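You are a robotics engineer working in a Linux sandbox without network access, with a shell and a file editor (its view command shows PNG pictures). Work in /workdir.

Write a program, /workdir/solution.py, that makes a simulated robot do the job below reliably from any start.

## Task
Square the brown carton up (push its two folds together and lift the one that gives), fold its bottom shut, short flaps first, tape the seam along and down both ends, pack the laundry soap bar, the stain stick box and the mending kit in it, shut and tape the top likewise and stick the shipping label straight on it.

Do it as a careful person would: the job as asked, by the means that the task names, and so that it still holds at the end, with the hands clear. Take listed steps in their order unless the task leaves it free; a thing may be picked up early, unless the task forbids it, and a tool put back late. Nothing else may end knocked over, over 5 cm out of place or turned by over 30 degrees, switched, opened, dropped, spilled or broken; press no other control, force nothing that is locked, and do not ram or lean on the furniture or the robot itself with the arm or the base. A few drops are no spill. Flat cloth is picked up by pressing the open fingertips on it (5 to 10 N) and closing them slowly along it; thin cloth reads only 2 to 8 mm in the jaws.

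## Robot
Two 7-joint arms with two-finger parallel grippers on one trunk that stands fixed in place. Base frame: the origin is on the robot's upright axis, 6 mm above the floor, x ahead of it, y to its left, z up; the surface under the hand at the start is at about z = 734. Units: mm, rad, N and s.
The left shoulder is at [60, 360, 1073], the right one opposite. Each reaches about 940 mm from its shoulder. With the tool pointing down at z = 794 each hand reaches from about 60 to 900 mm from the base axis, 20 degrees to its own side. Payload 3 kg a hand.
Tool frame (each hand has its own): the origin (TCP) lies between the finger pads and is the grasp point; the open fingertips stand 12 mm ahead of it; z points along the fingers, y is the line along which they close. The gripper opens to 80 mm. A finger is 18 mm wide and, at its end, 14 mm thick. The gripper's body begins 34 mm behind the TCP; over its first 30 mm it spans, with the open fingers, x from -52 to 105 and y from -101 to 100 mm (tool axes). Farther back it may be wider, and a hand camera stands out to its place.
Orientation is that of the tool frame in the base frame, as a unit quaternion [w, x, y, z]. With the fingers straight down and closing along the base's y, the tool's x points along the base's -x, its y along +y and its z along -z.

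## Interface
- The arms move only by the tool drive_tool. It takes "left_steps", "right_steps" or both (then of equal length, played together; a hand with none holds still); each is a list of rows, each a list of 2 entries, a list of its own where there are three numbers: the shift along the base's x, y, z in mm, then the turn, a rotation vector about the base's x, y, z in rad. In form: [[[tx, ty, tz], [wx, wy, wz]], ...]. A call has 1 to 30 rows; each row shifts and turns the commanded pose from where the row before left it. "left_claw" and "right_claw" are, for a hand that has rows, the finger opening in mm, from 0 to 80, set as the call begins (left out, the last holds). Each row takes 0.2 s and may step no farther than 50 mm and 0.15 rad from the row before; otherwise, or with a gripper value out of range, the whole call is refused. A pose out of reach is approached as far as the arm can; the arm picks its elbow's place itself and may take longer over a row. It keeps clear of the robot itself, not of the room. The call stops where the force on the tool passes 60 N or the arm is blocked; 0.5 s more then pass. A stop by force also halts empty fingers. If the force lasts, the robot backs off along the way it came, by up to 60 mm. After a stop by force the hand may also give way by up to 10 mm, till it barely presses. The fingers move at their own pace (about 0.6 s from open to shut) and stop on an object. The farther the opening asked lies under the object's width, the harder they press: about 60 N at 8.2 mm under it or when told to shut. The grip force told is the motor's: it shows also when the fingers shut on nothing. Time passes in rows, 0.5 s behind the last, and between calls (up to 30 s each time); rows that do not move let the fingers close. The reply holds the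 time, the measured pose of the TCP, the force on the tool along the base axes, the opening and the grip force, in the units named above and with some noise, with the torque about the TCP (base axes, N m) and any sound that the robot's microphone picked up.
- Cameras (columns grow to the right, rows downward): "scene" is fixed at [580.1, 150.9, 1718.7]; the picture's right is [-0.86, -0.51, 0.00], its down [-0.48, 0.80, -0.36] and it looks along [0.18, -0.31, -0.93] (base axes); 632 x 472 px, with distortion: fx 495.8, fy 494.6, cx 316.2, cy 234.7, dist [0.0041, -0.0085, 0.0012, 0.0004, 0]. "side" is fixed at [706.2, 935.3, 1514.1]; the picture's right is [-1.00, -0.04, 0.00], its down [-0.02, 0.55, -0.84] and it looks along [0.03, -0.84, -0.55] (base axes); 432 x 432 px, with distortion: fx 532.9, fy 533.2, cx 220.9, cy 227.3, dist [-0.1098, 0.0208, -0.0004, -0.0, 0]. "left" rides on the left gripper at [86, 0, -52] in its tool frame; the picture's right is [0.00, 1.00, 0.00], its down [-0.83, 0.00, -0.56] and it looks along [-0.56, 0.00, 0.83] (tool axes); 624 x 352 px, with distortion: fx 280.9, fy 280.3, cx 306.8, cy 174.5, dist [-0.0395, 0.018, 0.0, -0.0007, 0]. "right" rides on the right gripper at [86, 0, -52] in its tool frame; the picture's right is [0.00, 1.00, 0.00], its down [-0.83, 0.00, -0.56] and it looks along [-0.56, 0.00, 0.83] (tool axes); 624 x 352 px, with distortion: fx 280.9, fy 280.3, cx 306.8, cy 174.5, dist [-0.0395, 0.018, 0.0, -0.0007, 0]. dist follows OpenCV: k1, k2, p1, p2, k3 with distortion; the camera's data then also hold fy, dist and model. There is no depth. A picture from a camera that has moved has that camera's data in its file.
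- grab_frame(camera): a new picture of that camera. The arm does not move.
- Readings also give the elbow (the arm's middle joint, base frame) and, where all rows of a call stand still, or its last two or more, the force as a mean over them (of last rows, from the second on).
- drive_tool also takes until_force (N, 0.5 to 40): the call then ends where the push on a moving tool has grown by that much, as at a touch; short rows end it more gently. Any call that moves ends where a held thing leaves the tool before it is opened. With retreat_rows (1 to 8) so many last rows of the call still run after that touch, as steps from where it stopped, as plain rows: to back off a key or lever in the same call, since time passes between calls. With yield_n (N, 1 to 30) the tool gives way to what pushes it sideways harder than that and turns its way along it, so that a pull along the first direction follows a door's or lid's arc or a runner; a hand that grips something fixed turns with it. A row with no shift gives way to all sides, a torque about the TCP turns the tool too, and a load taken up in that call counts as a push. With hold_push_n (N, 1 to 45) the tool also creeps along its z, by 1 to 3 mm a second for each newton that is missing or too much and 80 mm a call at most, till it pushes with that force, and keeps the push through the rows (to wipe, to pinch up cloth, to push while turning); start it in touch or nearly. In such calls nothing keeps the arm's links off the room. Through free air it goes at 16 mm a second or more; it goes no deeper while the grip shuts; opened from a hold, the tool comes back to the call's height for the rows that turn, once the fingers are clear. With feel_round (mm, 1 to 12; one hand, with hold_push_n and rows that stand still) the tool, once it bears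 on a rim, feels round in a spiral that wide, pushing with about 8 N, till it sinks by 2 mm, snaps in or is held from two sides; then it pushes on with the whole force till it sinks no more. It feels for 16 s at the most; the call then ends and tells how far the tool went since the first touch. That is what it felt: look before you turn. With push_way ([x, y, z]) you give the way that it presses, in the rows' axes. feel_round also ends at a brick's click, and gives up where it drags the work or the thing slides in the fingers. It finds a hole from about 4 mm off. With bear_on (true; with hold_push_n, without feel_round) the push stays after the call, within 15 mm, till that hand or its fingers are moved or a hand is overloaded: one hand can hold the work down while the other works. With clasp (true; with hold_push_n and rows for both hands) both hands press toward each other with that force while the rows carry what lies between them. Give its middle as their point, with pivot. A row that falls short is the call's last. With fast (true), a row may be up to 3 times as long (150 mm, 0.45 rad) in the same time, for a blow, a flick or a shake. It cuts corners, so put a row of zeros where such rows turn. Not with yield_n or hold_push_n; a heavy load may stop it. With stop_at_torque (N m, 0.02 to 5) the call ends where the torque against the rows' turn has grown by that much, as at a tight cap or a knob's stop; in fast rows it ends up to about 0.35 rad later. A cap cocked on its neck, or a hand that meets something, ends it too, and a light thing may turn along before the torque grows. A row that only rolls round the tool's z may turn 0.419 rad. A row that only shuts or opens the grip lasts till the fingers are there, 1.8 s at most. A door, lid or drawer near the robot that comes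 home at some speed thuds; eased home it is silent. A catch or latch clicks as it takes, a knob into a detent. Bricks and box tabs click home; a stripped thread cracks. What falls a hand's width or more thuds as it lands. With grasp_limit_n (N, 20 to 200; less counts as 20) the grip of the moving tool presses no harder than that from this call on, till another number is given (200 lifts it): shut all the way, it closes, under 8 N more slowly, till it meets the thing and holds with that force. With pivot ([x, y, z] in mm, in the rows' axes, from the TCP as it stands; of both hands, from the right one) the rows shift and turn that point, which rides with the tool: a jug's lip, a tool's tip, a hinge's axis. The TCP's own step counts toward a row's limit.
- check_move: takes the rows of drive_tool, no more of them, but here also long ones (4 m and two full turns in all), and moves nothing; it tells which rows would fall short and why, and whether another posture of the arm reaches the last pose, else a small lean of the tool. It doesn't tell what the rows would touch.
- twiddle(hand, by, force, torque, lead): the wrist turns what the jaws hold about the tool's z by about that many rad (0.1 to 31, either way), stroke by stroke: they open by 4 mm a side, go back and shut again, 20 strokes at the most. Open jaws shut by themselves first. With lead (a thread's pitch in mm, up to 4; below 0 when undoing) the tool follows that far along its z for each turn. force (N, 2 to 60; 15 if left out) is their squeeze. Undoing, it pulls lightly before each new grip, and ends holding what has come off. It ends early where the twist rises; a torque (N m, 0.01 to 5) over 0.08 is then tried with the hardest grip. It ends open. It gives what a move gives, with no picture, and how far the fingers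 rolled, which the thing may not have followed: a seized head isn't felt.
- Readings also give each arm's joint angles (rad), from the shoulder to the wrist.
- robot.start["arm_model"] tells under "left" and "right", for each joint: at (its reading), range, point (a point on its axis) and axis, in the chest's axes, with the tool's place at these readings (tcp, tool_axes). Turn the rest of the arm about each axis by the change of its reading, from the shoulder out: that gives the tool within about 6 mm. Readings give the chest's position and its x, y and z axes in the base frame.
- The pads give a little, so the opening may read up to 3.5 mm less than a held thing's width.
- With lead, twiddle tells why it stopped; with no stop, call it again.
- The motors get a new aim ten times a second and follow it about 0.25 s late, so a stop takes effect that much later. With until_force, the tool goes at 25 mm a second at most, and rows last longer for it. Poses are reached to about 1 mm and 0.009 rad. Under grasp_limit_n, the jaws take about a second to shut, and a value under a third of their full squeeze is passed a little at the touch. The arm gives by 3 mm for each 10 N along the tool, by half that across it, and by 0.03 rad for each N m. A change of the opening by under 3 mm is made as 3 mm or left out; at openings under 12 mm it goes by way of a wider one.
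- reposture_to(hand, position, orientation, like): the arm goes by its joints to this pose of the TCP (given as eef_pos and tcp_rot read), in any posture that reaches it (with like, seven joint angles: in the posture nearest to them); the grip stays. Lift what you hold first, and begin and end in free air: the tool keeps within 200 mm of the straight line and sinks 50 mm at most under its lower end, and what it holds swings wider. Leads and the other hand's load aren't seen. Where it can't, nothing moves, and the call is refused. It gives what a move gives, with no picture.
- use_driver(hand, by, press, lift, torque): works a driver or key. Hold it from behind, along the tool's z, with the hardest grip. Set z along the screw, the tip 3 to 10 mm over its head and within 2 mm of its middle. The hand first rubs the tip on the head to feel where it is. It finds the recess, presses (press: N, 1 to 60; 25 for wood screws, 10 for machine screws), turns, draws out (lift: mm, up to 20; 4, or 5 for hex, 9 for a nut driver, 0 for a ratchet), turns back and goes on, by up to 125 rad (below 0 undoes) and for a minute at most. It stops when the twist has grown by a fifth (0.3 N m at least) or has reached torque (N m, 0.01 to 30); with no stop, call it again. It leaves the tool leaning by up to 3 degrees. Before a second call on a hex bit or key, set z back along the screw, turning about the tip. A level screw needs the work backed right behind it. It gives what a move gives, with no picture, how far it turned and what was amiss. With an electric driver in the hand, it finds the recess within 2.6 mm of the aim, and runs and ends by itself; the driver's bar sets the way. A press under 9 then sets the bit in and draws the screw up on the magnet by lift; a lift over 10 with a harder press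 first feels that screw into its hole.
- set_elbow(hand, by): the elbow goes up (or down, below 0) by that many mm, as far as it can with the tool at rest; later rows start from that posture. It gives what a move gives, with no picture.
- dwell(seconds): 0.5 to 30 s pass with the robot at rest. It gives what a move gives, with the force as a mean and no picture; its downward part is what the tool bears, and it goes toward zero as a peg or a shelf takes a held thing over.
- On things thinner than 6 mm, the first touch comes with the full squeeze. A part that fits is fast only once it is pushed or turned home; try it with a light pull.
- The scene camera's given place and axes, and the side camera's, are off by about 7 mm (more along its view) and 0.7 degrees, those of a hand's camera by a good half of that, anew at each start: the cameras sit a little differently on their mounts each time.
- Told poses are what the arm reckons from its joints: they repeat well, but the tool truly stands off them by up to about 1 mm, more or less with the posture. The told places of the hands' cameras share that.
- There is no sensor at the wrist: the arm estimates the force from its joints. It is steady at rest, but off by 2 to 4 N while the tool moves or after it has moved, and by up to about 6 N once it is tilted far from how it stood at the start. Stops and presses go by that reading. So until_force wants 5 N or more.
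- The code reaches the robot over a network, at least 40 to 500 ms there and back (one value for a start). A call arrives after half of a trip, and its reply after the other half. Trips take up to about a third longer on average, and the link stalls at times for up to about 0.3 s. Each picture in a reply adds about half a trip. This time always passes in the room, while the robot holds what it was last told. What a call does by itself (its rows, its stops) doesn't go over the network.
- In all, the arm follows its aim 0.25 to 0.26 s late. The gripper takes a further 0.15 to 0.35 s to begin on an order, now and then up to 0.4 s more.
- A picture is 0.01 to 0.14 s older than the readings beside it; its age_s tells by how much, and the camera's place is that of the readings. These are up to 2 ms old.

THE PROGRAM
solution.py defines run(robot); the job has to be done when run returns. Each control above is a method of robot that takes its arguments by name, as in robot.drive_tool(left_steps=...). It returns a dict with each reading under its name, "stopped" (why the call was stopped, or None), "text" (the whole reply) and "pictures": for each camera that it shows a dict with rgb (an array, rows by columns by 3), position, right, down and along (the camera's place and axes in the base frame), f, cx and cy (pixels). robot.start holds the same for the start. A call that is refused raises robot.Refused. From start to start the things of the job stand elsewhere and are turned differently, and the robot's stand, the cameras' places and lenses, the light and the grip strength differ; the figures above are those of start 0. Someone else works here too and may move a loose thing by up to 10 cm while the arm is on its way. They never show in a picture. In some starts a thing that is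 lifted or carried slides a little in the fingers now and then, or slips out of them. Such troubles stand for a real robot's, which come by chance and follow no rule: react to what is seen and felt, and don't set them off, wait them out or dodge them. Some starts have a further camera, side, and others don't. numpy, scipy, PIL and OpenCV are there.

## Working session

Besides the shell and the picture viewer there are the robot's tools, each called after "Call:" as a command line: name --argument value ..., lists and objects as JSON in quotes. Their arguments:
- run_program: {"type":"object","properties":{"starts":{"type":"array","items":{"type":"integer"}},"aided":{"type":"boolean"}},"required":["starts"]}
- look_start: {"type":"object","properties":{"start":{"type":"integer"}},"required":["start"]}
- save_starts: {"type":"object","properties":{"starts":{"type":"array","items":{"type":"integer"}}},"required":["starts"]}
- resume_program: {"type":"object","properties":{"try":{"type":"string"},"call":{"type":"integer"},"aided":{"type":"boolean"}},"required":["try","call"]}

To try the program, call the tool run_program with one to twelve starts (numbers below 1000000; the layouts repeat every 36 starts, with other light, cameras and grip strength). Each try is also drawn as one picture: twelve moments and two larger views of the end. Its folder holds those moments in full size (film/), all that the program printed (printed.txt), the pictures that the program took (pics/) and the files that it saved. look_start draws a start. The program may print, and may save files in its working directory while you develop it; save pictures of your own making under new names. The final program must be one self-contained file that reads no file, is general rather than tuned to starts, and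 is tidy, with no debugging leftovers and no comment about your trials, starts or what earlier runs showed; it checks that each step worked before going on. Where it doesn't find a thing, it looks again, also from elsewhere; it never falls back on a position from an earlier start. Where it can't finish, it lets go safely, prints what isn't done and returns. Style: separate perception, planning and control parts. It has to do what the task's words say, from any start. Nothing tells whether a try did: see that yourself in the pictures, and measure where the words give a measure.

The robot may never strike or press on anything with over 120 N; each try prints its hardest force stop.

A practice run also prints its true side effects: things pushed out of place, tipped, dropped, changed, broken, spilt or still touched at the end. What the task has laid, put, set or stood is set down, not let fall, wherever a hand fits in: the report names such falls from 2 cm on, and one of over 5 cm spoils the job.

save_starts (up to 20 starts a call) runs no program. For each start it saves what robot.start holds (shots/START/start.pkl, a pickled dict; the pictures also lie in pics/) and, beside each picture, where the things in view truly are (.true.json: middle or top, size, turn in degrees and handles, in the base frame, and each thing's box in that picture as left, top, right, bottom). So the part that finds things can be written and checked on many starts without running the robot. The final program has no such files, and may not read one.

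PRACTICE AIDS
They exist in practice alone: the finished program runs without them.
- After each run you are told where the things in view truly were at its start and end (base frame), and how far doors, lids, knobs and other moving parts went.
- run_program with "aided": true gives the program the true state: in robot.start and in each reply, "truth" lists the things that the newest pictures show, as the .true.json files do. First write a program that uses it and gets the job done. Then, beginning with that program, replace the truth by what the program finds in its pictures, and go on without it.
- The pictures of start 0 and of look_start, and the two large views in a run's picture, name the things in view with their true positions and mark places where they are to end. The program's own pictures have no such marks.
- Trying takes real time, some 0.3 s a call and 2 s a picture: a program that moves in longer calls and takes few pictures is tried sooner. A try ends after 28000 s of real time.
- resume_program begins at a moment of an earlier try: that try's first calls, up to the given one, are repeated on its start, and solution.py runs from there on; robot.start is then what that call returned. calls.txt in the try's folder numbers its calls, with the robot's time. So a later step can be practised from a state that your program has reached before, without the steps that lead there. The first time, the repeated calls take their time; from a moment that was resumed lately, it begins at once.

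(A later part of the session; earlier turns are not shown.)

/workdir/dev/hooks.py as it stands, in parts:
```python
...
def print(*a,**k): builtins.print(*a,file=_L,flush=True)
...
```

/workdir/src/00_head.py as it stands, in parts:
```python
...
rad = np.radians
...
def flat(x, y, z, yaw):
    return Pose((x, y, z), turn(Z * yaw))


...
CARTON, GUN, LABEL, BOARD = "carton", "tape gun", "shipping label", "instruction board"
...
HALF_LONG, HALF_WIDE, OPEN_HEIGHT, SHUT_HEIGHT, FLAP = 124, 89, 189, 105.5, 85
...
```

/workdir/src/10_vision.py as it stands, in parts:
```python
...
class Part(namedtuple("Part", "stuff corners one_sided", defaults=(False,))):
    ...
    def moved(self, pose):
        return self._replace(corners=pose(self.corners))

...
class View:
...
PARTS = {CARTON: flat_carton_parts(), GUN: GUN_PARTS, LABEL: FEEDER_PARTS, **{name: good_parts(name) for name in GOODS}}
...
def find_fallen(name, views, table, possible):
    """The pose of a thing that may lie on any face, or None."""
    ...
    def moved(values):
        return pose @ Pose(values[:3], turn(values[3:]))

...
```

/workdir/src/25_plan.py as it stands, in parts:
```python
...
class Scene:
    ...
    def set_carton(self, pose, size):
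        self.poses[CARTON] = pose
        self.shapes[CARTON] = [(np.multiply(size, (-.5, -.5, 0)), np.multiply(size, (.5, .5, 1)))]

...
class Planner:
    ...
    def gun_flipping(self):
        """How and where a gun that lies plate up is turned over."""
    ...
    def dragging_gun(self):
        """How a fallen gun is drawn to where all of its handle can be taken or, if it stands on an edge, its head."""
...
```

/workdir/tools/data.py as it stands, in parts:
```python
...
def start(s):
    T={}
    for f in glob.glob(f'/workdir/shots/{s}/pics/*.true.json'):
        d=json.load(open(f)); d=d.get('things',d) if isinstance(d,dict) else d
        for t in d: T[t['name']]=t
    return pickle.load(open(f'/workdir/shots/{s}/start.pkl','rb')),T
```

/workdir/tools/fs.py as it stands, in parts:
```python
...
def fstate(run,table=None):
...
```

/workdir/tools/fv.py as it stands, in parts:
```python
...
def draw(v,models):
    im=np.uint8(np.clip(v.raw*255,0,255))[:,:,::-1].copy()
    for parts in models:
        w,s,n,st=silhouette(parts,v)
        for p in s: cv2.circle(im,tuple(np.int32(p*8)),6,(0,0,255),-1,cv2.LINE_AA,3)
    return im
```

```bash
cd /workdir && ./lg 129_start2088 'look_over' | head -30; cat > solution.py <<'E'
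import cv2
def run(robot):
    print(robot.start['text'][:900])
    for c in ('scene','side','left'):
        r=robot.grab_frame(camera=c)
        cv2.imwrite(c+'_x.png',r['pictures'][c]['rgb'][:,:,::-1])
        T=r.get('truth') or []; T=T.get('things',T) if isinstance(T,dict) else T
        print([(t['name'],t['centre'],t['yaw'],t.get('tilt')) for t in T if 'soap' in t['name']])
E
```

```text
(no output)
```

Call:
resume_program --try "128_start2088" --call 39 --aided true

```text
start 2088: the program ran to its end; ended at 82 s after 3 calls; force stops 0; side effects: pc soap is still touched; picture: runs/130_start2088/film.png
truly, at the start (base frame, mm): brown carton middle [716.0, -137.0, 735.0], turned -95.0 degrees; laundry soap bar middle [659.0, 50.0, 751.0], turned -174.0 degrees; brown carton inside top [671.0, -133.0, 822.0], turned -95.0 degrees; stain stick box middle [668.0, 144.0, 752.0], turned 12.0 degrees; mending kit middle [778.0, 85.0, 748.0], turned -120.0 degrees; shipping label middle [893.0, 109.0, 809.0], turned -104.0 degrees; brown carton back bottom flap middle [607.0, -297.0, 745.0], turned to 0.0 degrees (shut 90.0, open 0.0); brown carton right bottom flap middle [608.0, -333.0, 738.0], turned to -0.0 degrees (shut 90.0, open 0.0); brown carton front bottom flap middle [622.0, -128.0, 735.0], turned to 0.0 degrees (shut 90.0, open 0.0); brown carton left bottom flap middle [629.0, -94.0, 742.0], turned to 0.0 degrees (shut 90.0, open 0.0); brown carton back wall middle [700.0, -306.0, 745.0], turned to 178.0 degrees (shut 90.0, open 0.0); brown carton left wall middle [719.0, -102.0, 742.0], turned to 2.0 degrees (shut 90.0, open 0.0); brown carton back top flap middle [794.0, -314.0, 745.0], turned to 0.0 degrees (shut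 90.0, open 0.0)
truly, at the end (base frame, mm): brown carton middle [653.0, -160.0, 735.0], turned -95.0 degrees; laundry soap bar middle [615.0, 5.0, 753.0], turned -173.0 degrees; brown carton inside top [608.0, -156.0, 822.0], turned -95.0 degrees; stain stick box middle [668.0, 144.0, 752.0], turned 12.0 degrees; mending kit middle [778.0, 85.0, 748.0], turned -120.0 degrees; shipping label middle [893.0, 109.0, 809.0], turned -104.0 degrees; brown carton back wall middle [638.0, -329.0, 745.0], turned to 178.0 degrees (shut 90.0, open 0.0); brown carton left wall middle [656.0, -125.0, 742.0], turned to 2.0 degrees (shut 90.0, open 0.0); brown carton back bottom flap middle [545.0, -321.0, 745.0], turned to 0.0 degrees (shut 90.0, open 0.0); brown carton back top flap middle [732.0, -337.0, 745.0], turned to 0.0 degrees (shut 90.0, open 0.0); brown carton left top flap middle [745.0, -133.0, 742.0], turned to 0.0 degrees (shut 90.0, open 0.0); brown carton left bottom flap middle [566.0, -117.0, 742.0], turned to 0.0 degrees (shut 90.0, open 0.0); brown carton front top flap middle [746.0, -168.0, 735.0], turned to 0.0 degrees (shut 90.0, open 0.0); brown carton front bottom flap middle [559.0, -152.0, 735.0], turned to 0.0 degrees (shut 90.0, open 0.0); blue tape gun middle [757.0, -561.0, 763.0], turned 14.0 degrees; label feeder middle [919.0, 103.0, 771.0], turned -104.0 degrees
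truly, parts that move: brown carton back bottom flap turns from 90 (shut) to 0 (open) degrees: 0 at the start, 0 to 0 on the way, 0 at the end; brown carton right bottom flap turns from 90 (shut) to 0 (open) degrees: -0 at the start, -0 to -0 on the way, -0 at the end; brown carton front bottom flap turns from 90 (shut) to 0 (open) degrees: 0 at the start, 0 to 0 on the way, 0 at the end; brown carton left bottom flap turns from 90 (shut) to 0 (open) degrees: 0 at the start, 0 to 0 on the way, 0 at the end; brown carton back wall turns from 90 (shut) to 0 (open) degrees: 178 at the start, 178 to 178 on the way, 178 at the end; brown carton left wall turns from 90 (shut) to 0 (open) degrees: 2 at the start, 2 to 2 on the way, 2 at the end; brown carton back top flap turns from 90 (shut) to 0 (open) degrees: 0 at the start, 0 to 0 on the way, 0 at the end; brown carton left top flap turns from 90 (shut) to 0 (open) degrees: 0 at the start, 0 to 0 on the way, 0 at the end
time: 81.3
left_eef_pos: [667.0, -27.8, 780.5]
left_tcp_rot: [0.044, 0.737, 0.672, -0.058]
left_force: [-5.2, -4.0, 32.4]
left_moment: [0.46, 1.18, 0.3]
left_finger_gap: 37.3
left_grasp_force: 2.3
left_joint angles: [0.333, 0.923, 0.262, 1.484, -0.105, 0.71, -1.096]
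left_elbow: [337.2, 241.9, 1200.0]
right_eef_pos: [627.9, -418.6, 776.7]
right_tcp_rot: [0.007, 0.047, 0.99, 0.129]
right_force: [-1.5, -0.3, -0.2]
right_moment: [-0.04, -0.02, 0.01]
right_finger_gap: 79.6
right_grasp_force: 0.2
right_joint angles: [0.159, 0.618, -0.291, 2.049, 0.771, 0.637, -0.646]
right_elbow: [308.2, -343.8, 1285.0]
left joints allow a turn about the tool's z of: [2.967, -3.665]
right joints allow a turn about the tool's z of: [2.967, -4.189]
chest position: [-0.7, -0.1, 1073.2]
chest axes: [[1.0, 0.0, 0.0008], [0.0, 1.0, 0.0], [-0.0008, 0.0, 1.0]]
[('laundry soap bar', [615.0, 5.0, 753.0], -173.0, 6)]
[('laundry soap bar', [615.0, 5.0, 753.0], -173.0, 6)]
[('laundry soap bar', [615.0, 5.0, 753.0], -173.0, 6)]
```

```bash
cd /workdir && sed -n 133,364p src/40_job.py
```

```text
    def set_creases(self, x):
        """Racks the opened tube past square, one way or the other, until it rests square."""
        arms, angle = self.arms, 80
        for hold, tolerance in ((60, 2), (90, 2.5), (120, 4), (120, 6)):
            arms.go("right", self.carton @ racking(x, angle), step=3, twist=.04)
            if angle < 90:
                self.rack_over(x, angle, hold)
            else:
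                back = np.linspace(angle, 90 - (angle - 90) * (hold - 90) / 30, 5)
                arms.go("right", *[self.carton @ racking(x, a) for a in back], step=8)
                arms.shift(["right"], 24 * Z, step=3)
            arms.shift(["right"], 50 * Z, step=25)
            pose, angle = needed(fit_tube(self.eyes.round_carton(80), self.carton), "see the opened carton")
            self.scene.set_carton(pose, Planner.TUBE)
            if abs(angle - 90) < tolerance:
                return
            left = Stroke("left", [pose @ backing(x, angle, 14)], 36)
            right = Stroke("right", [pose @ racking(x, angle, 3, 6)])
            arms.travel(*([left, right] if angle < 90 else [right]), above=50)
            if angle < 90:
                arms.go("left", *left.poses, pose @ backing(x, angle, 2), step=6)
            arms.go("right", *right.poses, step=10)
        raise Failure("the carton does not stay square")

    def rack_over(self, x, angle, hold):
        arms, tube, angles = self.arms, self.carton, np.linspace(angle, 100, 9)
        arms.move({"left": [tube @ backing(x, a) for a in angles], "right": [tube @ racking(x, a) for a in angles]},
                  step=8)
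        arms.go("left", *[arms.aim["left"] + tube.R @ away for away in (vec(0, 55, 110), vec(0, 165, 170))], step=25)
        arms.go("right", *[tube @ racking(x, a) for a in range(105, 136, 5)], step=10)
        arms.wait(hold)
        arms.go("right", *[tube @ racking(x, a, 6, 0) for a in range(130, 79, -5)], step=10)

    # Turning the carton

    def tumble(self, plan, size):
        """Clasps the carton between the hands, gives it a quarter turn and sets it down."""
        goal, way, contact, roll = plan.option
        grip = Pose(contact, turn(Y * rad(roll)))
        resting = tumbling(self.carton, goal, size, way, 0)

        def clasp(middles, off):
            return {hand: [middle @ grip @ clasping(hand, size[1] / 2 + off) for middle in middles] for hand in HANDS}

        def squeeze():
            return (self.arms.force("left") - self.arms.force("right")) @ self.carton.R[:, 1] / 2

        self.arms.travel(*plan.strokes[1:3])
        self.arms.move(clasp(resting[:1], 6), step=6, rest=2)
        free = squeeze()
        for off in range(-5, -18, -2):
            self.arms.move(clasp(resting[:1], off), step=3, rest=2)
            if squeeze() - free > 6.5:
                break
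        else:
            raise Failure("the hands do not get hold of the carton")
        self.arms.move(clasp(tumbling(self.carton, goal, size, way, 20), off), step=20, twist=.09)
        self.arms.move(clasp([resting[-1] + -1.5 * Z], off), step=3)
        self.arms.move(clasp([resting[-1] + -1.5 * Z], 22), step=5)
        self.scene.set_carton(goal, size[::-1])

    def stand_up(self):
        self.tumble(needed(self.planner.standing_up(), "stand the carton up"), Planner.TUBE)
        self.scene.set_carton(self.carton @ flat(0, 0, 0, np.pi / 2), Planner.STANDING + FLAP * Z)
        self.eyes.measure_standing(OPEN_HEIGHT, (0, 0), (0, 0))

    def turn_over(self):
        plan = needed(self.planner.flipping(0), "turn the carton over")
        self.tumble(plan, Planner.STANDING)
        self.tumble(needed(self.planner.flipping(1, plan.option[1]), "turn the carton over"), Planner.STANDING[::-1])
        self.eyes.measure_standing(SHUT_HEIGHT, (0, 0), (0, 0))
        goal, self.packer = needed(self.planner.packing_place(), "reach into the carton").option
        self.swing_to(goal, SHUT_HEIGHT, (0, 0))

    def swing_to(self, goal, height, short_flaps=()):
        """Slides and turns the standing carton by a raised long flap, lifted a little lest the carton trip."""
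        arms = self.arms
        for _ in range(4):
            stroke, = needed(self.planner.turning(goal, height), "turn the carton round").strokes
            hand, pinch = stroke.hand, stroke.poses[0].inverse() @ self.carton
            arms.travel(stroke, above=55)
            arms.go(hand, stroke.poses[0], step=15)
            arms.jaws(hand, 0, limit=25)
            with arms.carrying():
                arms.go(hand, *[pose + 5 * Z for pose in stroke.poses], stroke.poses[-1], step=18, twist=.1)
            arms.jaws(hand, 40)
            reached = arms.pose(hand) @ pinch
            arms.shift([hand], 60 * Z, step=25)
            self.scene.poses[CARTON] = flat(*reached.p[:2], goal.p[2], goal.yaw + wrap(reached.yaw - goal.yaw, np.pi))
            self.eyes.measure_standing(height, (0, 0), short_flaps)
            if rows_between(self.carton, goal, 25, .15) < 1:
                return
        raise Failure("the carton does not follow the hand")

    # Flaps

    def fold_short_flaps(self, height):
        """Bends the short flaps far in, together lest the carton slide, till they rest level."""
        arms = self.arms
        facing = {hand: self.planner.short_flap_facing(hand, self.carton) for hand in HANDS}

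        def flaps(angles):
            return both(self.carton, lambda hand, angle: on_short_flap(hand, facing[hand], height, angle), angles)

        for bend, hold, least in ((155, 6, 88), (158, 10, 87), (162, 20, 85), (166, 40, 80)):
            arms.travel(*[Stroke(hand, way) for hand, way in flaps((-22, 90, 160)).items()], above=60)
            arms.move(flaps([-22]), step=20)
            arms.move(flaps(np.linspace(-10, bend, 22)))
            arms.wait(hold)
            arms.move(flaps(range(140, 49, -15)))
            arms.shift(HANDS, 90 * Z, step=25)
            views = self.eyes.measure_standing(height, (0, 0))[1]
            if min(short_flap_angle(views, self.carton, height, side) for side in (1, -1)) >= least:
                return
        raise Failure("the short flaps do not stay folded")

    def fold_long_flaps(self, height):
        def flaps(angles, radius=55):
            return both(self.carton, lambda hand, angle: on_long_flap(hand, height, angle, radius), angles)

        self.swing_to(needed(self.planner.taping_place(height), "tape the carton").option, height)
        self.arms.travel(*[Stroke(hand, way, 60) for hand, way in flaps((-28, 95), 65).items()])
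        self.arms.move(flaps(range(-10, 31, 8), 62), rest=2)
        self.arms.move(flaps(np.linspace(38, 97, 9)), rest=2)
        self.arms.wait(15)
        self.arms.move(flaps(range(85, 9, -15)))
        self.arms.shift(HANDS, 60 * Z, step=25)
        if min(self.eyes.measure_standing(height, (50, 50))[0].long_flaps) < 30:
            raise Failure("the long flaps do not stay folded")

    # Tape

    def free_gun(self):
        """Draws the gun into the open if it cannot be gripped where it lies; gives the plan of the grip."""
        for _ in range(4):
            self.lay_flat(GUN)
            if plan := self.planner.gun_grip():
                return plan
            self.drag(GUN, self.planner.dragging_gun())
            self.eyes.seek(GUN)
        raise Failure("the tape gun cannot be reached")

    def grip_gun(self):
        """Grips the gun by its handle; gives the hand's pose in the gun's frame."""
        for _ in range(5):
            plan = self.free_gun()
            self.arms.travel(plan.strokes[0])
            if self.eyes.update([self.eyes.snap("right")], GUN):
                self.gun_home = None
                continue
            grip = self.scene.poses[GUN] @ plan.option
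            self.arms.go("right", grip + 45 * Z, grip, step=12)
            self.arms.jaws("right", 0)
            if 16 < self.arms.gap("right") < 28:
                self.gun_home = self.gun_home or self.scene.poses[GUN]
                return plan.option
            self.arms.jaws("right", 56)
            self.arms.shift(["right"], 90 * Z, step=20)
        raise Failure("the tape gun could not be gripped")

    def put_gun(self, place, hold):
        """Lays the gun down; tells whether it was in the fingers till then."""
        with self.arms.carrying():
            if self.arms.holds("right"):
                self.arms.set_down(Stroke("right", [place @ hold], 56, carried(GUN_BALLS, hold.inverse())), GUN)
                self.scene.poses[GUN] = place
                return True
        self.scene.poses[GUN] = flat(*self.arms.pose("right").p[:2], self.scene.table, place.yaw)
        return False

    def move_gun(self, place):
        hold = self.grip_gun()
        with self.arms.carrying():
            self.arms.shift(["right"], 90 * Z, step=20)
        if not self.put_gun(place, hold):
            self.eyes.seek(GUN)
            self.free_gun()

    def right_gun(self, plan):
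        """Pinches the gun that stands on an edge, slides it into the open and tips it onto its plate."""
        arms, (pinch, slide, _) = self.arms, plan.strokes
        arms.travel(pinch._replace(poses=pinch.poses + slide.poses))
        if not arms.go("right", pinch.poses[-1], step=5, until_force=10):
            arms.jaws("right", 0)
            with contextlib.suppress(FellShort), arms.carrying():
                arms.go("right", *slide.poses, step=12, twist=.06)
                self.scene.poses[GUN] = plan.option
            arms.jaws("right", 80)
        with contextlib.suppress(FellShort):
            arms.go("right", arms.aim["right"] @ Pose(-45 * Z), step=8)

    def flip_gun(self, plan):
        """Lifts the gun by its handle's end, so lightly that it swings down, and lays it on its other side."""
        arms, (raising_way, laying_way) = self.arms, gun_flip(self.scene.poses[GUN], *plan.option)
        arms.travel(plan.strokes[1], above=70)
        if not arms.go("right", raising_way[0], step=5, until_force=10):
            arms.jaws("right", 0, limit=20)
            with arms.carrying():
                arms.go("right", *raising_way, step=18)
                hanging = Stroke("right", laying_way, 22, HANGING_GUN_BALLS)
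                arms.travel(hanging, without=[GUN], twist=.09, open_jaws=False)
                arms.go("right", *laying_way, step=12, twist=.06)
            arms.jaws("right", 56)
            self.scene.poses[GUN] = plan.option[0]
        arms.shift(["right"], 70 * Z, step=20)

    def tape(self, height):
        place = self.scene.poses[GUN]
        for _ in range(8):
            self.hold_flaps_shut(height)
            try:
                hold = self.grip_gun()
                with contextlib.suppress(Failure), self.arms.carrying():
                    self.run_tape(height, hold)
                laid = self.put_gun(place if height == OPEN_HEIGHT else self.gun_home, hold)
            finally:
                self.arms.shift(["left"], 90 * Z, step=15)
                self.scene.set_carton(self.carton, (2 * HALF_LONG, 2 * HALF_WIDE, height + 60))
            if not laid:
                self.eyes.seek(GUN)
                self.free_gun()
            if self.eyes.taped(height):
                return
        raise Failure("the tape does not cover the seam and both ends")

    def return_gun(self):
        for _ in range(7):
            if rows_between(self.scene.poses[GUN], self.gun_home, 20, .2) < 1:
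                return
            self.move_gun(self.gun_home)
        raise Failure("the tape gun is not back in its place")
```

View /workdir/runs/128_start2094/film.png

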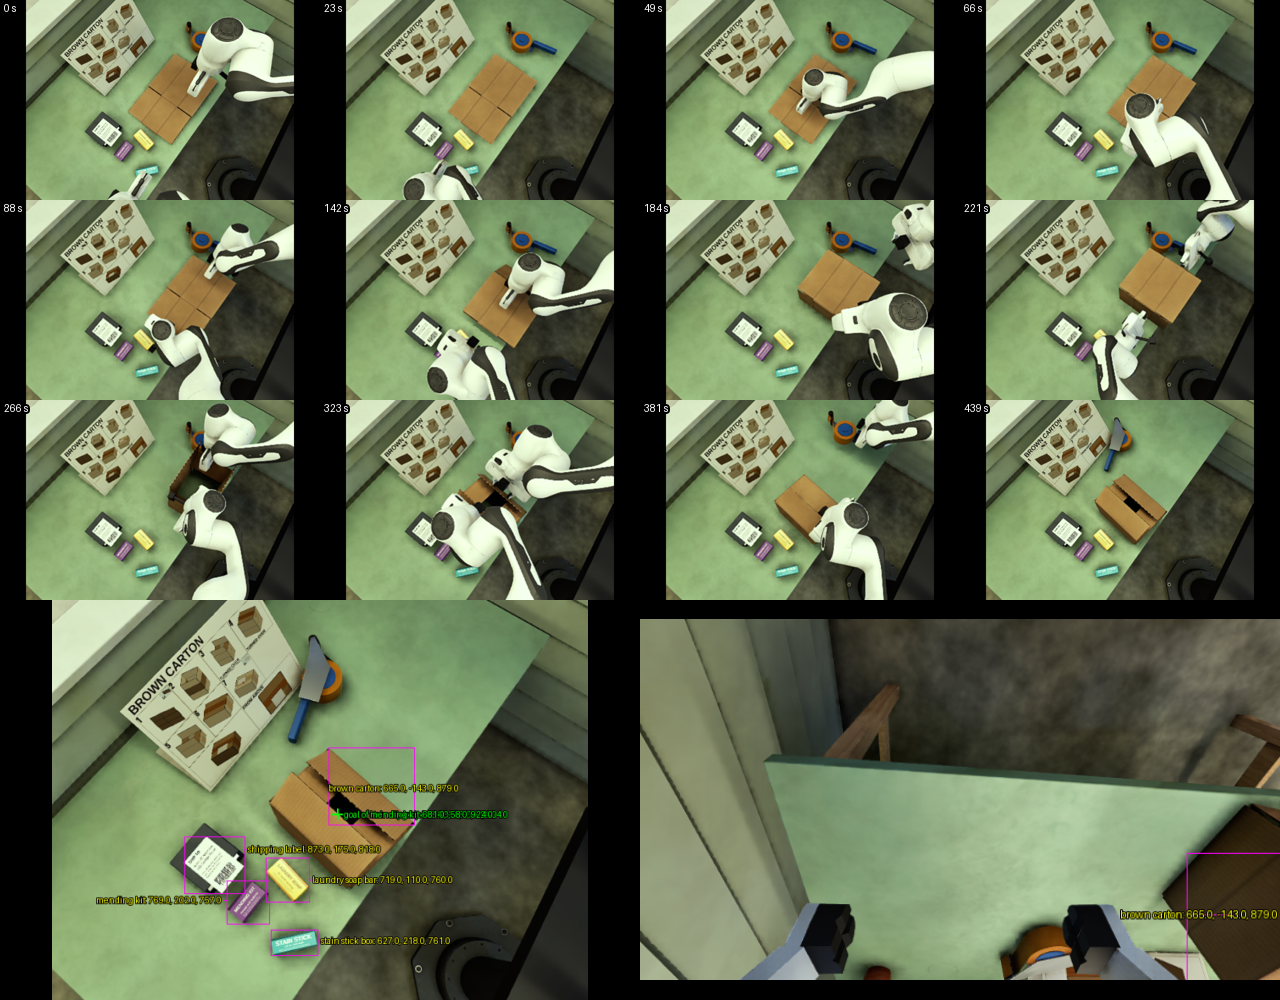

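```bash
cd /workdir && tail -22 runs/128_start2094/calls.txt | tr '\n' ';'; ls runs/128_start2094/pics/*.png | tail -6; grep -n "^def \|^class \|^    def " src/25_plan.py | cut -c1-140; sed -n 365,427p src/40_job.py
```

```text
121 372.1 s drive_tool;122 373.6 s drive_tool;123 374.1 s grab_frame;124 376.8 s drive_tool;125 378.7 s drive_tool;126 380.7 s drive_tool;127 383.2 s reposture_to;128 388.5 s drive_tool;129 390.6 s drive_tool;130 393.3 s drive_tool;131 399.0 s drive_tool;132 401.3 s drive_tool;133 402.6 s drive_tool;134 402.9 s grab_frame;135 407.4 s drive_tool;136 408.8 s drive_tool;137 409.2 s grab_frame;138 413.5 s drive_tool;139 414.9 s drive_tool;140 415.4 s grab_frame;141 437.2 s drive_tool;142 438.7 s drive_tool;runs/128_start2094/pics/139_left.png
runs/128_start2094/pics/140_right.png
runs/128_start2094/pics/151_right.png
runs/128_start2094/pics/164_right.png
runs/128_start2094/pics/167_right.png
runs/128_start2094/pics/170_right.png
24:def finger_balls(gap):
29:def carried(balls, pose):
33:def edge_balls(size, bottom):
41:class Box(namedtuple("Box", "pose low high rounding", defaults=(0,))):
42:    def distance(self, points):
51:class Scene:
54:    def __init__(self):
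64:    def set_carton(self, pose, size):
68:    def obstacles(self, *without):
75:    def over_table(self, point):
78:    def in_the_open(self, point):
83:    def overhang(self, pose, size):
89:class Arm:
94:    def __init__(self, start, hand):
102:    def forward(self, joints):
113:    def solve(self, places, rotations, joints, rounds):
133:    def roll_to(self, rotations, joints):
139:    def follow(self, places, rotations):
150:    def _follow_from(self, seed, places, rotations):
163:    def wrist_balls(self, joints):
170:    def swung(self, joints, angle):
178:    def bulges(self, joints):
188:def stacked(ways):
192:def slants(*leans):
197:def shortfall(value, wanted):
202:class Planner:
209:    def __init__(self, start, scene):
213:    def _room(self, centres, radii, obstacles, floor=True):
218:    def _hand_room(self, stroke, places, rotations, obstacles, floor=True):
229:    def _arm_cost(self, strokes, obstacles):
239:    def choose(self, options, strokes_of, obstacles, cost_of=lambda option: 0, room=20, least=0):
267:    def _body_room(self, stroke, postures, obstacles):
276:    def route(self, stroke, start, joints, obstacles):
303:    def can_swing(self, stroke, joints, wanted, obstacles):
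308:    def viewpoint(self, hand, target, azimuths, pitch, distance, obstacles):
315:    def table_touch(self, is_bare):
322:    def dragging_carton(self, shift):
330:    def pushing_carton(self, carton, shift, without=()):
341:    def _squaring_strokes(self, carton, x, slide):
347:    def squaring(self, shifts, without=()):
368:    def making_room(self, by_edges):
389:    def room_left_by(self, name, pose, strokes):
394:    def _places(self, yaws, reach=(120, 150), pitch=30):
400:    def _place_cost(self, pose, size):
404:    def _footprint(self, *poses):
407:    def _distance(self, hand, point):
410:    def short_flap_facing(self, hand, pose):
414:    def _short_flap_strokes(self, pose, height):
418:    def _tumble_strokes(self, start, goal, size, way, contact, roll):
428:    def standing_up(self):
443:    def flipping(self, half, way=None):
452:    def tape_stroke(self, carton, height, hold):
457:    def gun_grip(self):
465:    def _gun_places(self, yaws):
469:    def _gun_pinch(self):
477:    def gun_righting(self):
494:    def gun_flipping(self):
509:    def gun_aside(self, strokes):
526:    def _arms_apart(self, tops, holding, ways):
535:    def _crowding(self, tops, hold, grip):
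544:    def taping_place(self, height):
581:    def gun_grip_apart(self):
589:    def _room_beside(self, carton, height, stroke):
593:    def packing_place(self):
615:    def turning(self, goal, height):
646:    def _grip_stroke(self, hand, name, pose, end, lean, play):
651:    def good_grip(self, hand, name):
655:    def toppling(self, name):
669:    def dragging_free(self, packer, name):
675:    def dragging_gun(self):
684:    def dragging_aside(self, name, strokes):
689:    def _dragging(self, name, variants, strokes_there, cost_there):
748:    def label_spot(self):
751:    def _peeling(self, swing, *onward):
754:    def _peeling_cost(self, carton, swing):
757:    def labelling(self):
764:    def steadying_beside(self, obstacles):
774:    def smoothing(self, label):
    def hold_flaps_shut(self, height):
        arms, top = self.arms, self.carton + Z * height
        arms.travel(Stroke("left", [top @ straddling(0), top @ steadying("left", 0)]), above=95)
        arms.swing_elbow("left")
        arms.go("left", top @ straddling(10), step=10)
        arms.go("left", top @ straddling(-12), step=4, rest=2)
        self.scene.set_carton(self.carton, (2 * HALF_LONG, 2 * HALF_WIDE, height))

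    def run_tape(self, height, hold):
        """Rolls the gun up the far end, along the seam and down the near end, feeling for each face, and cuts.

        Pressing on an end turns the handle between weak fingers, so the hand twists ahead till the tape is heard to
        take or the roller is felt to bear.
        """
        arms, top, gap = self.arms, self.carton + Z * height, self.arms.gap("right")

        def roll(stations, lift=0., twist=0., step=4):
            way = [top @ (gun_at(*station) + lift * Z) @ twisted(hold, twist) for station in stations]
            arms.go("right", *way, step=step, twist=.05, rest=2)
            return arms.force("right") @ top.R

        def check_running():
            if "rip" not in (sounds := arms.sounds()) or "snap" in sounds:
                raise Failure("the tape did not run along the seam")

        def roll_on_end(stations, sense, free, lift=0.):
            enough = 5 if "rip" in arms.sounds() else 7.5
            for twist in TAPE_TWISTS:
                if sense * (free - roll(stations[:1], lift, sense * twist))[0] > enough or "rip" in arms.sounds():
                    return roll(stations, lift, sense * min(1.4 * twist + .5, twist + 5))
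            raise Failure("the tape does not take")

        arms.shift(["right"], 90 * Z, step=20)
        arms.swing_elbow("right")
        arms.travel(self.planner.tape_stroke(self.carton, height, hold), without=[GUN], twist=.11, open_jaws=False)
        arms.swing_elbow("right")
        free = roll(TAPE_APPROACH, step=25)
        arms.sounds()
        roll_on_end(TAPE_UP, -1, free)
        free, lift = roll(TAPE_OVER), 0
        for station in TAPE_ON:
            lift += np.clip((roll([station], lift) - free)[2] - 11, -12, 12) / 2.6
        check_running()
        arms.go("left", top @ straddling(15), top @ (straddling(40) + 80 * Y), top @ steadying("left", 25), step=20)
        arms.swing_elbow("left")
        arms.go("left", top @ steadying("left", -9), step=5, rest=2)
        arms.swing_elbow("right")
        roll(TAPE_ALONG, lift, step=9)
        check_running()
        free = roll(TAPE_ROUND[:2], lift)
        arms.sounds()
        roll(TAPE_ROUND[2:], lift)
        roll_on_end(TAPE_DOWN, 1, free, lift)
        twist = min(np.degrees((arms.gap("right") - gap) / 20), 12)
        for station in TAPE_CUT:
            roll([station], lift, twist)
            if "snap" in arms.sounds():
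                break
        roll(TAPE_LEAVE[:1], lift)
        roll(TAPE_LEAVE[1:], step=25)

    # Packing
```

```bash
cd /workdir && sed -n 1,88p src/25_plan.py; sed -n 188,266p src/25_plan.py; sed -n 457,525p src/25_plan.py; sed -n 669,747p src/25_plan.py
```

```text
# ----------------------------------------------------------------------------
# Planning II: reach, clearance, and the choice of places and grips
# ----------------------------------------------------------------------------

NO_LOAD = np.zeros((0, 4))

# Poses that a hand (or, with no hand, a thing) goes through; load holds balls (x, y, z, radius) that go along.
Stroke = namedtuple("Stroke", "hand poses gap load", defaults=(80, NO_LOAD))
Plan = namedtuple("Plan", "option strokes")

HAND_BALLS = np.array(
    [(0, y, -59, 22) for y in range(-80, 81, 20)] + [(0, y, -80, 30) for y in range(-72, 73, 36)]
    + [(x, y, -47, 10) for x in (-10, 10) for y in (-91, 91)]
    + [(-40, y, z, 13) for y in (-6, 6) for z in (-58, -72)]
    + [(95, 0, -69, 19), (60, 0, -82, 12), (-50, -50, -130, 18)]
    + [(0, 0, z, 44) for z in (-140, -175, -210, -240)], float)
GUN_BALLS = vec((39, 9, 29, 58), (100, -35, 29, 32), (135, -42, 29, 32), (-135, -18, 29, 22))
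HANGING_GUN_BALLS = vec((0, 0, 160, 100), (0, 0, 230, 100))
LABEL_BALLS = vec((-20, 0, 45, 25), (20, 0, 45, 25), (-20, 0, 90, 30), (20, 0, 90, 30))


def finger_balls(gap):
    return np.array([(0, side * (gap / 2 + out), z, radius) for side in (1, -1)
                     for out, z, radius in ((7, 4, 9), (8, -9, 9.5), (12, -25, 13))])


def carried(balls, pose):
    return np.c_[pose(balls[:, :3]), balls[:, 3]]


def edge_balls(size, bottom):
    """Points along the edges of a box whose middle lies over the origin."""
    corners = block(*[(-side / 2, side / 2) for side in size[:2]], (bottom, bottom + size[2]))
    points = np.vstack([np.linspace(a, b, int(np.linalg.norm(b - a) / 25) + 2)
                        for a, b in itertools.combinations(corners, 2) if np.count_nonzero(a - b) == 1])
    return np.c_[points, np.full(len(points), 3.)]


class Box(namedtuple("Box", "pose low high rounding", defaults=(0,))):
    def distance(self, points):
        def outside(beyond):
            return np.linalg.norm(np.maximum(beyond, 0), axis=-1) + np.minimum(beyond.max(-1), 0)

        local = self.pose.local(points)
        beyond = np.maximum(self.low - local, local - self.high)
        return outside(np.stack([outside(beyond[..., :2]) - self.rounding, beyond[..., 2]], -1))


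class Scene:
    """What is known of the table and the things on it."""

    def __init__(self):
        self.table = 740.
        self.top = None
        self.poses = {}
        self.shapes = {name: [(size * (-.5, -.5, 0), size * (.5, .5, 1))] for name, size in GOODS.items()}
        self.shapes[CARTON] = [((-HALF_TUBE, RIGHT_FOLD, 0), (HALF_TUBE, LEFT_FOLD, 14))]
        self.shapes[GUN] = [((-153, -30, 0), (0, -6, 47)), (GUN_HUB * (1, 1, 0), GUN_HUB, 54),
                            ((50, -63, 0), (154, -18, 58))]
        self.shapes[LABEL] = [((-33, -60, 0), (85, 60, FEEDER_HEIGHT)), ((-65, -40, 70), (0, 40, 77))]

    def set_carton(self, pose, size):
        self.poses[CARTON] = pose
        self.shapes[CARTON] = [(np.multiply(size, (-.5, -.5, 0)), np.multiply(size, (.5, .5, 1)))]

    def obstacles(self, *without):
        boxes = [Box(pose, *shape) for name, pose in self.poses.items() if name not in without + (BOARD,)
                 for shape in self.shapes[name]]
        if BOARD in self.poses:
            boxes.append(Box(self.poses[BOARD] @ Pose(0 * X, turn(Y * rad(23))), (0, -240, -50), (150, 240, 310)))
        return boxes

    def over_table(self, point):
        return self.overhang(Pose(point), (0, 0)) < 40

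    def in_the_open(self, point):
        """Whether a point lies over the table, and not at or behind the board."""
        x, y, _ = self.poses[BOARD].local(point) if BOARD in self.poses else -X
        return self.over_table(point) and (x < 0 or abs(y) > 300)

    def overhang(self, pose, size):
        """How far a corner of that footprint reaches over the table's edge; below 0 where none does."""
        corners = pose(block((-size[0] / 2, size[0] / 2), (-size[1] / 2, size[1] / 2), [0]))
        return -min(cv2.pointPolygonTest(self.top, (x, y), True) for x, y, _ in corners)


def stacked(ways):
    return np.array([[pose.p for pose in way] for way in ways]), np.array([[pose.R for pose in way] for way in ways])


def slants(*leans):
    """The slants of a hand that points down: none, and each of the leans toward all sides."""
    return [0 * X] + [np.tan(rad(lean)) * vec(cos(way), sin(way), 0) for lean in leans for way in range(0, 360, 45)]


def shortfall(value, wanted):
    """A cost that grows as a value falls short of what is wanted, without bound below 0."""
    return np.where(value > 0, 3 * np.maximum(1 - value / wanted, 0) ** 2, np.inf)


class Planner:
    """Chooses, among the ways of doing a step, one within reach and clear of the other things."""

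    SHEET, SHEET_MIDDLE = vec(2 * HALF_TUBE, LEFT_FOLD - RIGHT_FOLD, 10), Pose(Y * (LEFT_FOLD + RIGHT_FOLD) / 2)
    TUBE = vec(2 * HALF_TUBE, 2 * HALF_LONG, 2 * HALF_WIDE)
    STANDING = vec(2 * HALF_LONG, 2 * HALF_WIDE, OPEN_HEIGHT)

    def __init__(self, start, scene):
        self.arms = {hand: Arm(start, hand) for hand in HANDS}
        self.scene = scene

    def _room(self, centres, radii, obstacles, floor=True):
        gaps = [box.distance(centres) for box in obstacles]
        gaps.append(centres[..., 2] - self.scene.table + (20 if floor else 1e3))
        return (np.min(gaps, 0) - radii).min(-1)

    def _hand_room(self, stroke, places, rotations, obstacles, floor=True):
        """The clearance of a hand and its load at each of the poses."""
        def centres(balls):
            return places[..., None, :] + balls[:, :3] @ np.swapaxes(rotations, -1, -2)

        if stroke.hand is None:
            return self._room(centres(stroke.load), stroke.load[:, 3], obstacles, floor=False)
        light = np.r_[finger_balls(stroke.gap), stroke.load]
        return np.minimum(self._room(centres(light), light[:, 3], obstacles, floor=False),
                          self._room(centres(HAND_BALLS), HAND_BALLS[:, 3], obstacles, floor))

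    def _arm_cost(self, strokes, obstacles):
        costs = np.zeros(len(strokes))
        for hand, arm in self.arms.items():
            own = [k for k, stroke in enumerate(strokes) if stroke.hand == hand]
            if own:
                postures, slack = arm.follow(*stacked([strokes[k].poses for k in own]))
                room = self._room(arm.wrist_balls(postures), 62, obstacles).min(1)
                costs[own] = shortfall(slack - .03, .4) + shortfall(room, 25)
        return costs

    def choose(self, options, strokes_of, obstacles, cost_of=lambda option: 0, room=20, least=0):
        """The option that costs least, counting tight clearance and tight reach, as a plan; or None."""
        options = list(options)
        costs = np.array([cost_of(option) for option in options], float)
        plans = {k: strokes_of(options[k]) for k in np.flatnonzero(np.isfinite(costs))}

        def charge(batch, cost_of_strokes):
            for number in range(len(plans[batch[0]])):
                batch = [k for k in batch if np.isfinite(costs[k])]
                if batch:
                    costs[batch] += cost_of_strokes([plans[k][number] for k in batch])

        def hand_cost(strokes):
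            ways = stacked([stroke.poses for stroke in strokes])
            return shortfall(self._hand_room(strokes[0], *ways, obstacles).min(1) - least, room)

        if plans:
            charge(list(plans), hand_cost)
        order, done, best = np.argsort(costs), 0, np.inf
        while done < len(order) and costs[order[done]] < best - .3:
            charge(order[done:done + 150], lambda strokes: self._arm_cost(strokes, obstacles))
            done += 150
            best = costs[order[:done]].min()
        if not np.isfinite(best):
            return None
        winner = order[np.argmin(costs[order[:done]])]
        return Plan(options[winner], plans[winner])

    def gun_grip(self):
        """How the gun is held; the plan's option is the hand's pose in the gun's frame."""
        gun = self.scene.poses[GUN]
        holds = {holding_gun(back, lean): abs(lean - 15) / 10
                 for back, lean in ((0, 0), (0, 8), (0, 15), (22, 22), (26, 32))}
        return self.choose(holds, lambda hold: [Stroke("right", [gun @ hold + Z * up for up in (90, 0, 150)], 56)],
                           self.scene.obstacles(GUN), holds.get)

    def _gun_places(self, yaws):
        return [flat(x, y, self.scene.table, rad(yaw))
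                for x in range(540, 721, 45) for y in range(-640, -399, 40) for yaw in yaws]

    def _gun_pinch(self):
        gun = self.scene.poses[GUN]
        spots = (GUN_HUB + 36 * gun.R[2], GUN_ROLLER, GUN_GRASP - 50 * X)
        holds = {pinching_gun(gun, spot, lean, side): rank / 4 + abs(lean) / 60
                 for rank, spot in enumerate(spots) for lean in range(-60, 61, 5) for side in (1, -1)}
        return self.choose(holds, lambda hold: [Stroke("right", [gun @ hold @ Pose(-Z * off) for off in (60, 30, 0)])],
                           self.scene.obstacles(), holds.get, room=5, least=3)

    def gun_righting(self):
        """How a gun that stands on an edge is pinched, slid into the open and tipped onto its plate."""
        gun, pinch = self.scene.poses[GUN], self._gun_pinch()

        def strokes_of(way):
            return [Stroke(None, way[2:], load=GUN_BALLS), Stroke("right", [way[-1] @ holding_gun(0, 8)], 56),
                    Stroke("right", [pose @ pinch.option for pose in way[:-1]]),
                    Stroke("right", [way[-2] @ pinch.option @ Pose(-45 * Z)])]

        def cost_of(way):
            overhang = max(self.scene.overhang(Pose(pose(ball[:3])), (0, 0)) for pose in way[5:] for ball in GUN_BALLS)
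            return abs(way[-1].yaw) / 2 + shortfall(-overhang, 60)

        ways = [gun_tipping(gun, foot) for foot in self._gun_places(range(0, 360, 30))]
        plan = pinch and self.choose(ways, strokes_of, self.scene.obstacles(GUN), cost_of, room=40, least=-15)
        return plan and Plan(plan.option[-1], pinch.strokes + plan.strokes[2:])

    def gun_flipping(self):
        """How and where a gun that lies plate up is turned over."""
        gun, places = self.scene.poses[GUN], self._gun_places((-40, 0, 40))

        def strokes_of(option):
            ways = gun_flip(gun, *option)
            return [Stroke(None, option[:1], load=GUN_BALLS), Stroke("right", ways[0][::2] + ways[1][::3], 56)]

        def cost_of(option):
            return abs(option[0].yaw) + abs(option[2]) / 30 + shortfall(-self.scene.overhang(option[0], (310, 130)), 40)

        options = [(place, facing, lean)
                   for place in places for facing in (1, -1) for lean in (0, 25, -25) if (facing, lean) != (1, -25)]
        return self.choose(options, strokes_of, self.scene.obstacles(GUN), cost_of, room=50)

    def gun_aside(self, strokes):
        """Where the gun can lie, within reach, without hindering the strokes."""
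        gun, hold = self.scene.poses[GUN], self.gun_grip_apart()[0]
        places = [flat(*gun.p + (x, y, 0), yaw)
                  for x in range(-100, 41, 20) for y in range(-260, -19, 20) for yaw in (0, gun.yaw)]

        def cost_of(place):
            return (np.linalg.norm(place.p - gun.p) / 200 + shortfall(self.room_left_by(GUN, place, strokes) - 10, 25)
                    + shortfall(-self.scene.overhang(place, (180, 120)), 20))

        return self.choose(places,
                           lambda place: [Stroke("right", [place @ hold], 56, carried(GUN_BALLS, hold.inverse()))],
                           self.scene.obstacles(GUN), cost_of)

    # The third joints' angles that keep the elbows out of the other arm's way during taping.
    ELBOWS = {"left": 1.2, "right": .15}

    def dragging_free(self, packer, name):
        """How a good that the packing hand cannot take is drawn to where it can."""
        return self._dragging(name, self.GRIPS[name][::2],
                              lambda pose, grip: [self._grip_stroke(packer, name, pose, *grip)],
                              lambda pose, grip: -grip[1] / 30)

    def dragging_gun(self):
        """How a fallen gun is drawn to where all of its handle can be taken or, if it stands on an edge, its head."""
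        def strokes_there(gun, _):
            span = (25, -120) if abs(gun.R[2, 2]) > .5 else (80, 180)
            ends = [Pose(gun(GUN_GRASP + X * x), turn(Z * gun.yaw) @ DOWN) for x in span]
            return [Stroke("right", [end + shift for end in ends for shift in (25 * end.R[:, 1], -25 * end.R[:, 1])])]

        return self._dragging(GUN, [None], strokes_there, lambda gun, _: abs(gun.yaw) / 2)

    def dragging_aside(self, name, strokes):
        """How a good is drawn out of the way of the strokes."""
        return self._dragging(name, [None], lambda pose, _: [],
                              lambda pose, _: shortfall(self.room_left_by(name, pose, strokes) - 12, 10))

    def _dragging(self, name, variants, strokes_there, cost_there):
        """Gives the thing's goal and the force with which it is pressed down on its way there.

        A good is pushed from behind if that will do. Else the thing is pressed on and drawn: straight, else turned on
        its way; at last it may nudge the goods along.
        """
        pose = self.scene.poses[name]
        if name == GUN:
            size, outline = vec(200, 120, 56), GUN_BALLS - (0, 0, 0, 18)
            spots = vec((20, -5, 0), (20, -28, 0), (20, 35, 0), (80, -15, 0))
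            if abs(pose.R[2, 2]) < .5:
                size[2], spots = pose(GUN_BALLS[0, :3])[2] + 53 - self.scene.table, GUN_BALLS[:1, :3]
        else:
            size, outline, spots = GOODS[name], edge_balls(GOODS[name] * (1, 1, 0), 10), block((0, -24, 24), [0], [0])

        def strokes_of(option):
            goal, variant = option
            way = [pose.toward(goal, part) for part in np.linspace(.2, 1, 5)]
            return [Stroke(None, way, load=outline)] + strokes_there(goal, variant)

        def cost_of(option):
            goal, variant = option
            return (np.linalg.norm(goal.p - pose.p) / 80 + cost_there(goal, variant)
                    + shortfall(-self.scene.overhang(goal, size), 15))

        def press_of(option):
            hand, yaw, slant, spot = option
            press = pose.inverse() @ pressing(vec(*pose(spot)[:2], self.scene.table + size[2]), yaw, slant)
            return [Stroke(hand, [pose.toward(plan.option[0], part) @ press for part in np.linspace(0, 1, 6)], 14)]

        def press_cost(option):
            _, yaw, slant, spot = option
            return abs(yaw) / 300 + 1.3 * slant.any() + np.linalg.norm(spot - spots[0]) / 30

        def push_of(option):
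            goal, variant, hand, *manner = option
            push, gap = pushing(GOODS[name], *manner)
            way = [pose @ push, goal @ push + PUSH_PLAY * unit(goal.p - pose.p)]
            return [Stroke(hand, way, gap)] + strokes_of((goal, variant))

        for ways in () if name == GUN else ((90, 270), (0, 180)):
            manners = itertools.product(variants, HANDS, ways, (0, 180), (-8, 0, 12))
            pushes = [(pose @ Pose(length * vec(cos(way), sin(way), 0)), variant, hand, way, flip, lean)
                      for variant, hand, way, flip, lean in manners for length in range(30, 181, 30)]
            if plan := self.choose(pushes, push_of, self.scene.obstacles(name), lambda o: cost_of(o[:2]) + o[5] / 10,
                                   room=18, least=4):
                return Plan((plan.option[0], 0), plan.strokes[:1])
        places = [pose.p + length * vec(cos(way), sin(way), 0)
                  for length in range(30, 421, 30) for way in range(0, 360, 15)]
        presses = list(itertools.product(HANDS, range(-180, 180, 20), slants(13), spots))
        for without, turns in itertools.product(([name], [name, *GOODS]), ([0], [-.7, .7])):
            goals = [Pose(place, turn(Z * angle) @ pose.R) for place in places for angle in turns]
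            obstacles = self.scene.obstacles(*without)
            plan = self.choose(itertools.product(goals, variants), strokes_of, obstacles, cost_of, room=18)
            press = plan and self.choose(presses, press_of, obstacles, press_cost)
            if press:
                return Plan((plan.option[0], 12 if name == GUN else 6), press.strokes)
        return None
```

```bash
cd /workdir && grep -n "GUN" src/00_head.py src/10_vision.py src/20_poses.py | head -30 | cut -c1-200; cat > /tmp/a.py <<'E'
from fs import *
sc,P,V=fstate('128_start2094')
print(sc.table, 'gun',sc.poses[GUN].p, np.degrees(sc.poses[GUN].yaw),'board',sc.poses[BOARD].p,np.degrees(sc.poses[BOARD].yaw))
sc.set_carton(flat(681,-58,sc.table,rad(-11)),(2 * HALF_LONG, 2 * HALF_WIDE, OPEN_HEIGHT + 60))
vs=[V(n,80) for n in ('164_right','167_right','170_right')]
g=find_fallen(GUN,vs,sc.table,sc.over_table); print(g.p,g.R)
sc.poses[GUN]=g
pickle.dump((sc.table,sc.top,{n:(p.p,p.R) for n,p in sc.poses.items()},sc.shapes[CARTON]),open('/tmp/s2094.pkl','wb'))
cv2.imwrite('/tmp/m.png',np.hstack([draw(v,[[p.moved(g) for p in PARTS[GUN]]]) for v in vs[:2]]))
import time; t=time.time()
print(P.gun_flipping(),time.time()-t); print(P.dragging_gun(),time.time()-t)
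E
./py /tmp/a.py
```

```text
src/00_head.py:105:CARTON, GUN, LABEL, BOARD = "carton", "tape gun", "shipping label", "instruction board"
src/00_head.py:115:GUN_GRASP, GUN_ROLLER, GUN_HUB = vec(-40, -18, 29), vec(141, -50, 29), vec(39, 9, 54)
src/10_vision.py:295:GUN_ROLL = Part("roll", drum(*GUN_HUB[:2], 53.5, (5, 53)))
src/10_vision.py:296:GUN_CORE = Part("blue", drum(*GUN_HUB[:2], 37, [GUN_HUB[2]]), True)
src/10_vision.py:297:GUN_PARTS = [Part("blue", block((-153, -22), (-28, -8), (13, 45))), GUN_ROLL, GUN_CORE]
src/10_vision.py:299:WHOLE_GUN = [GUN_PARTS[0]._replace(stuff="handle"), GUN_ROLL, GUN_CORE,
src/10_vision.py:300:             Part("blue", GUN_CORE.corners[::-1] - 50 * Z, True), Part("roll", drum(*GUN_ROLLER[:2], 12.5, (5, 53))),
src/10_vision.py:305:PARTS = {CARTON: flat_carton_parts(), GUN: GUN_PARTS, LABEL: FEEDER_PARTS, **{name: good_parts(name) for name in GOODS}}
src/10_vision.py:317:          GUN: lying([-Z, vec(-.06, 0, 1)] + [turn(Z * rad(edge)) @ X for edge in (111, -97, 38)], WHOLE_GUN)}
src/10_vision.py:350:         GUN: ({"blue": GUN_HUB[2]}, GUN_HUB, range(-180, 180, 6)),
src/10_vision.py:366:    return locate(PARTS[name], guesses_at(points, anchor, yaws), views, table, least=.35 if name == GUN else .45)
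src/20_poses.py:97:    return Pose(GUN_GRASP - back * X, axes(vec(sin(lean), 0, -cos(lean)), -X))
src/20_poses.py:120:    return Pose((*spot[:2], GUN_GRASP[2]), axes(ahead, side * np.cross(Z, ahead)))
src/20_poses.py:125:    foot = Pose((*gun(GUN_HUB * (1, 1, 0))[:2], goal.p[2]), axes(Z, np.cross(gun.R[:, 2], Z)))
src/20_poses.py:136:    return Pose(vec(x, y, z) - rotation @ GUN_ROLLER, rotation)
746.9722760072513 gun [ 712.97 -506.12  746.97] 5.481827385836085 board [1006.39 -180.    746.97] -3.9964330848779275
[ 937.55 -342.11  801.06] [[ 0.26 -0.96  0.02]
 [-0.96 -0.26 -0.06]
 [ 0.06  0.   -1.  ]]
None 0.6637754440307617
None 9.407963275909424
```

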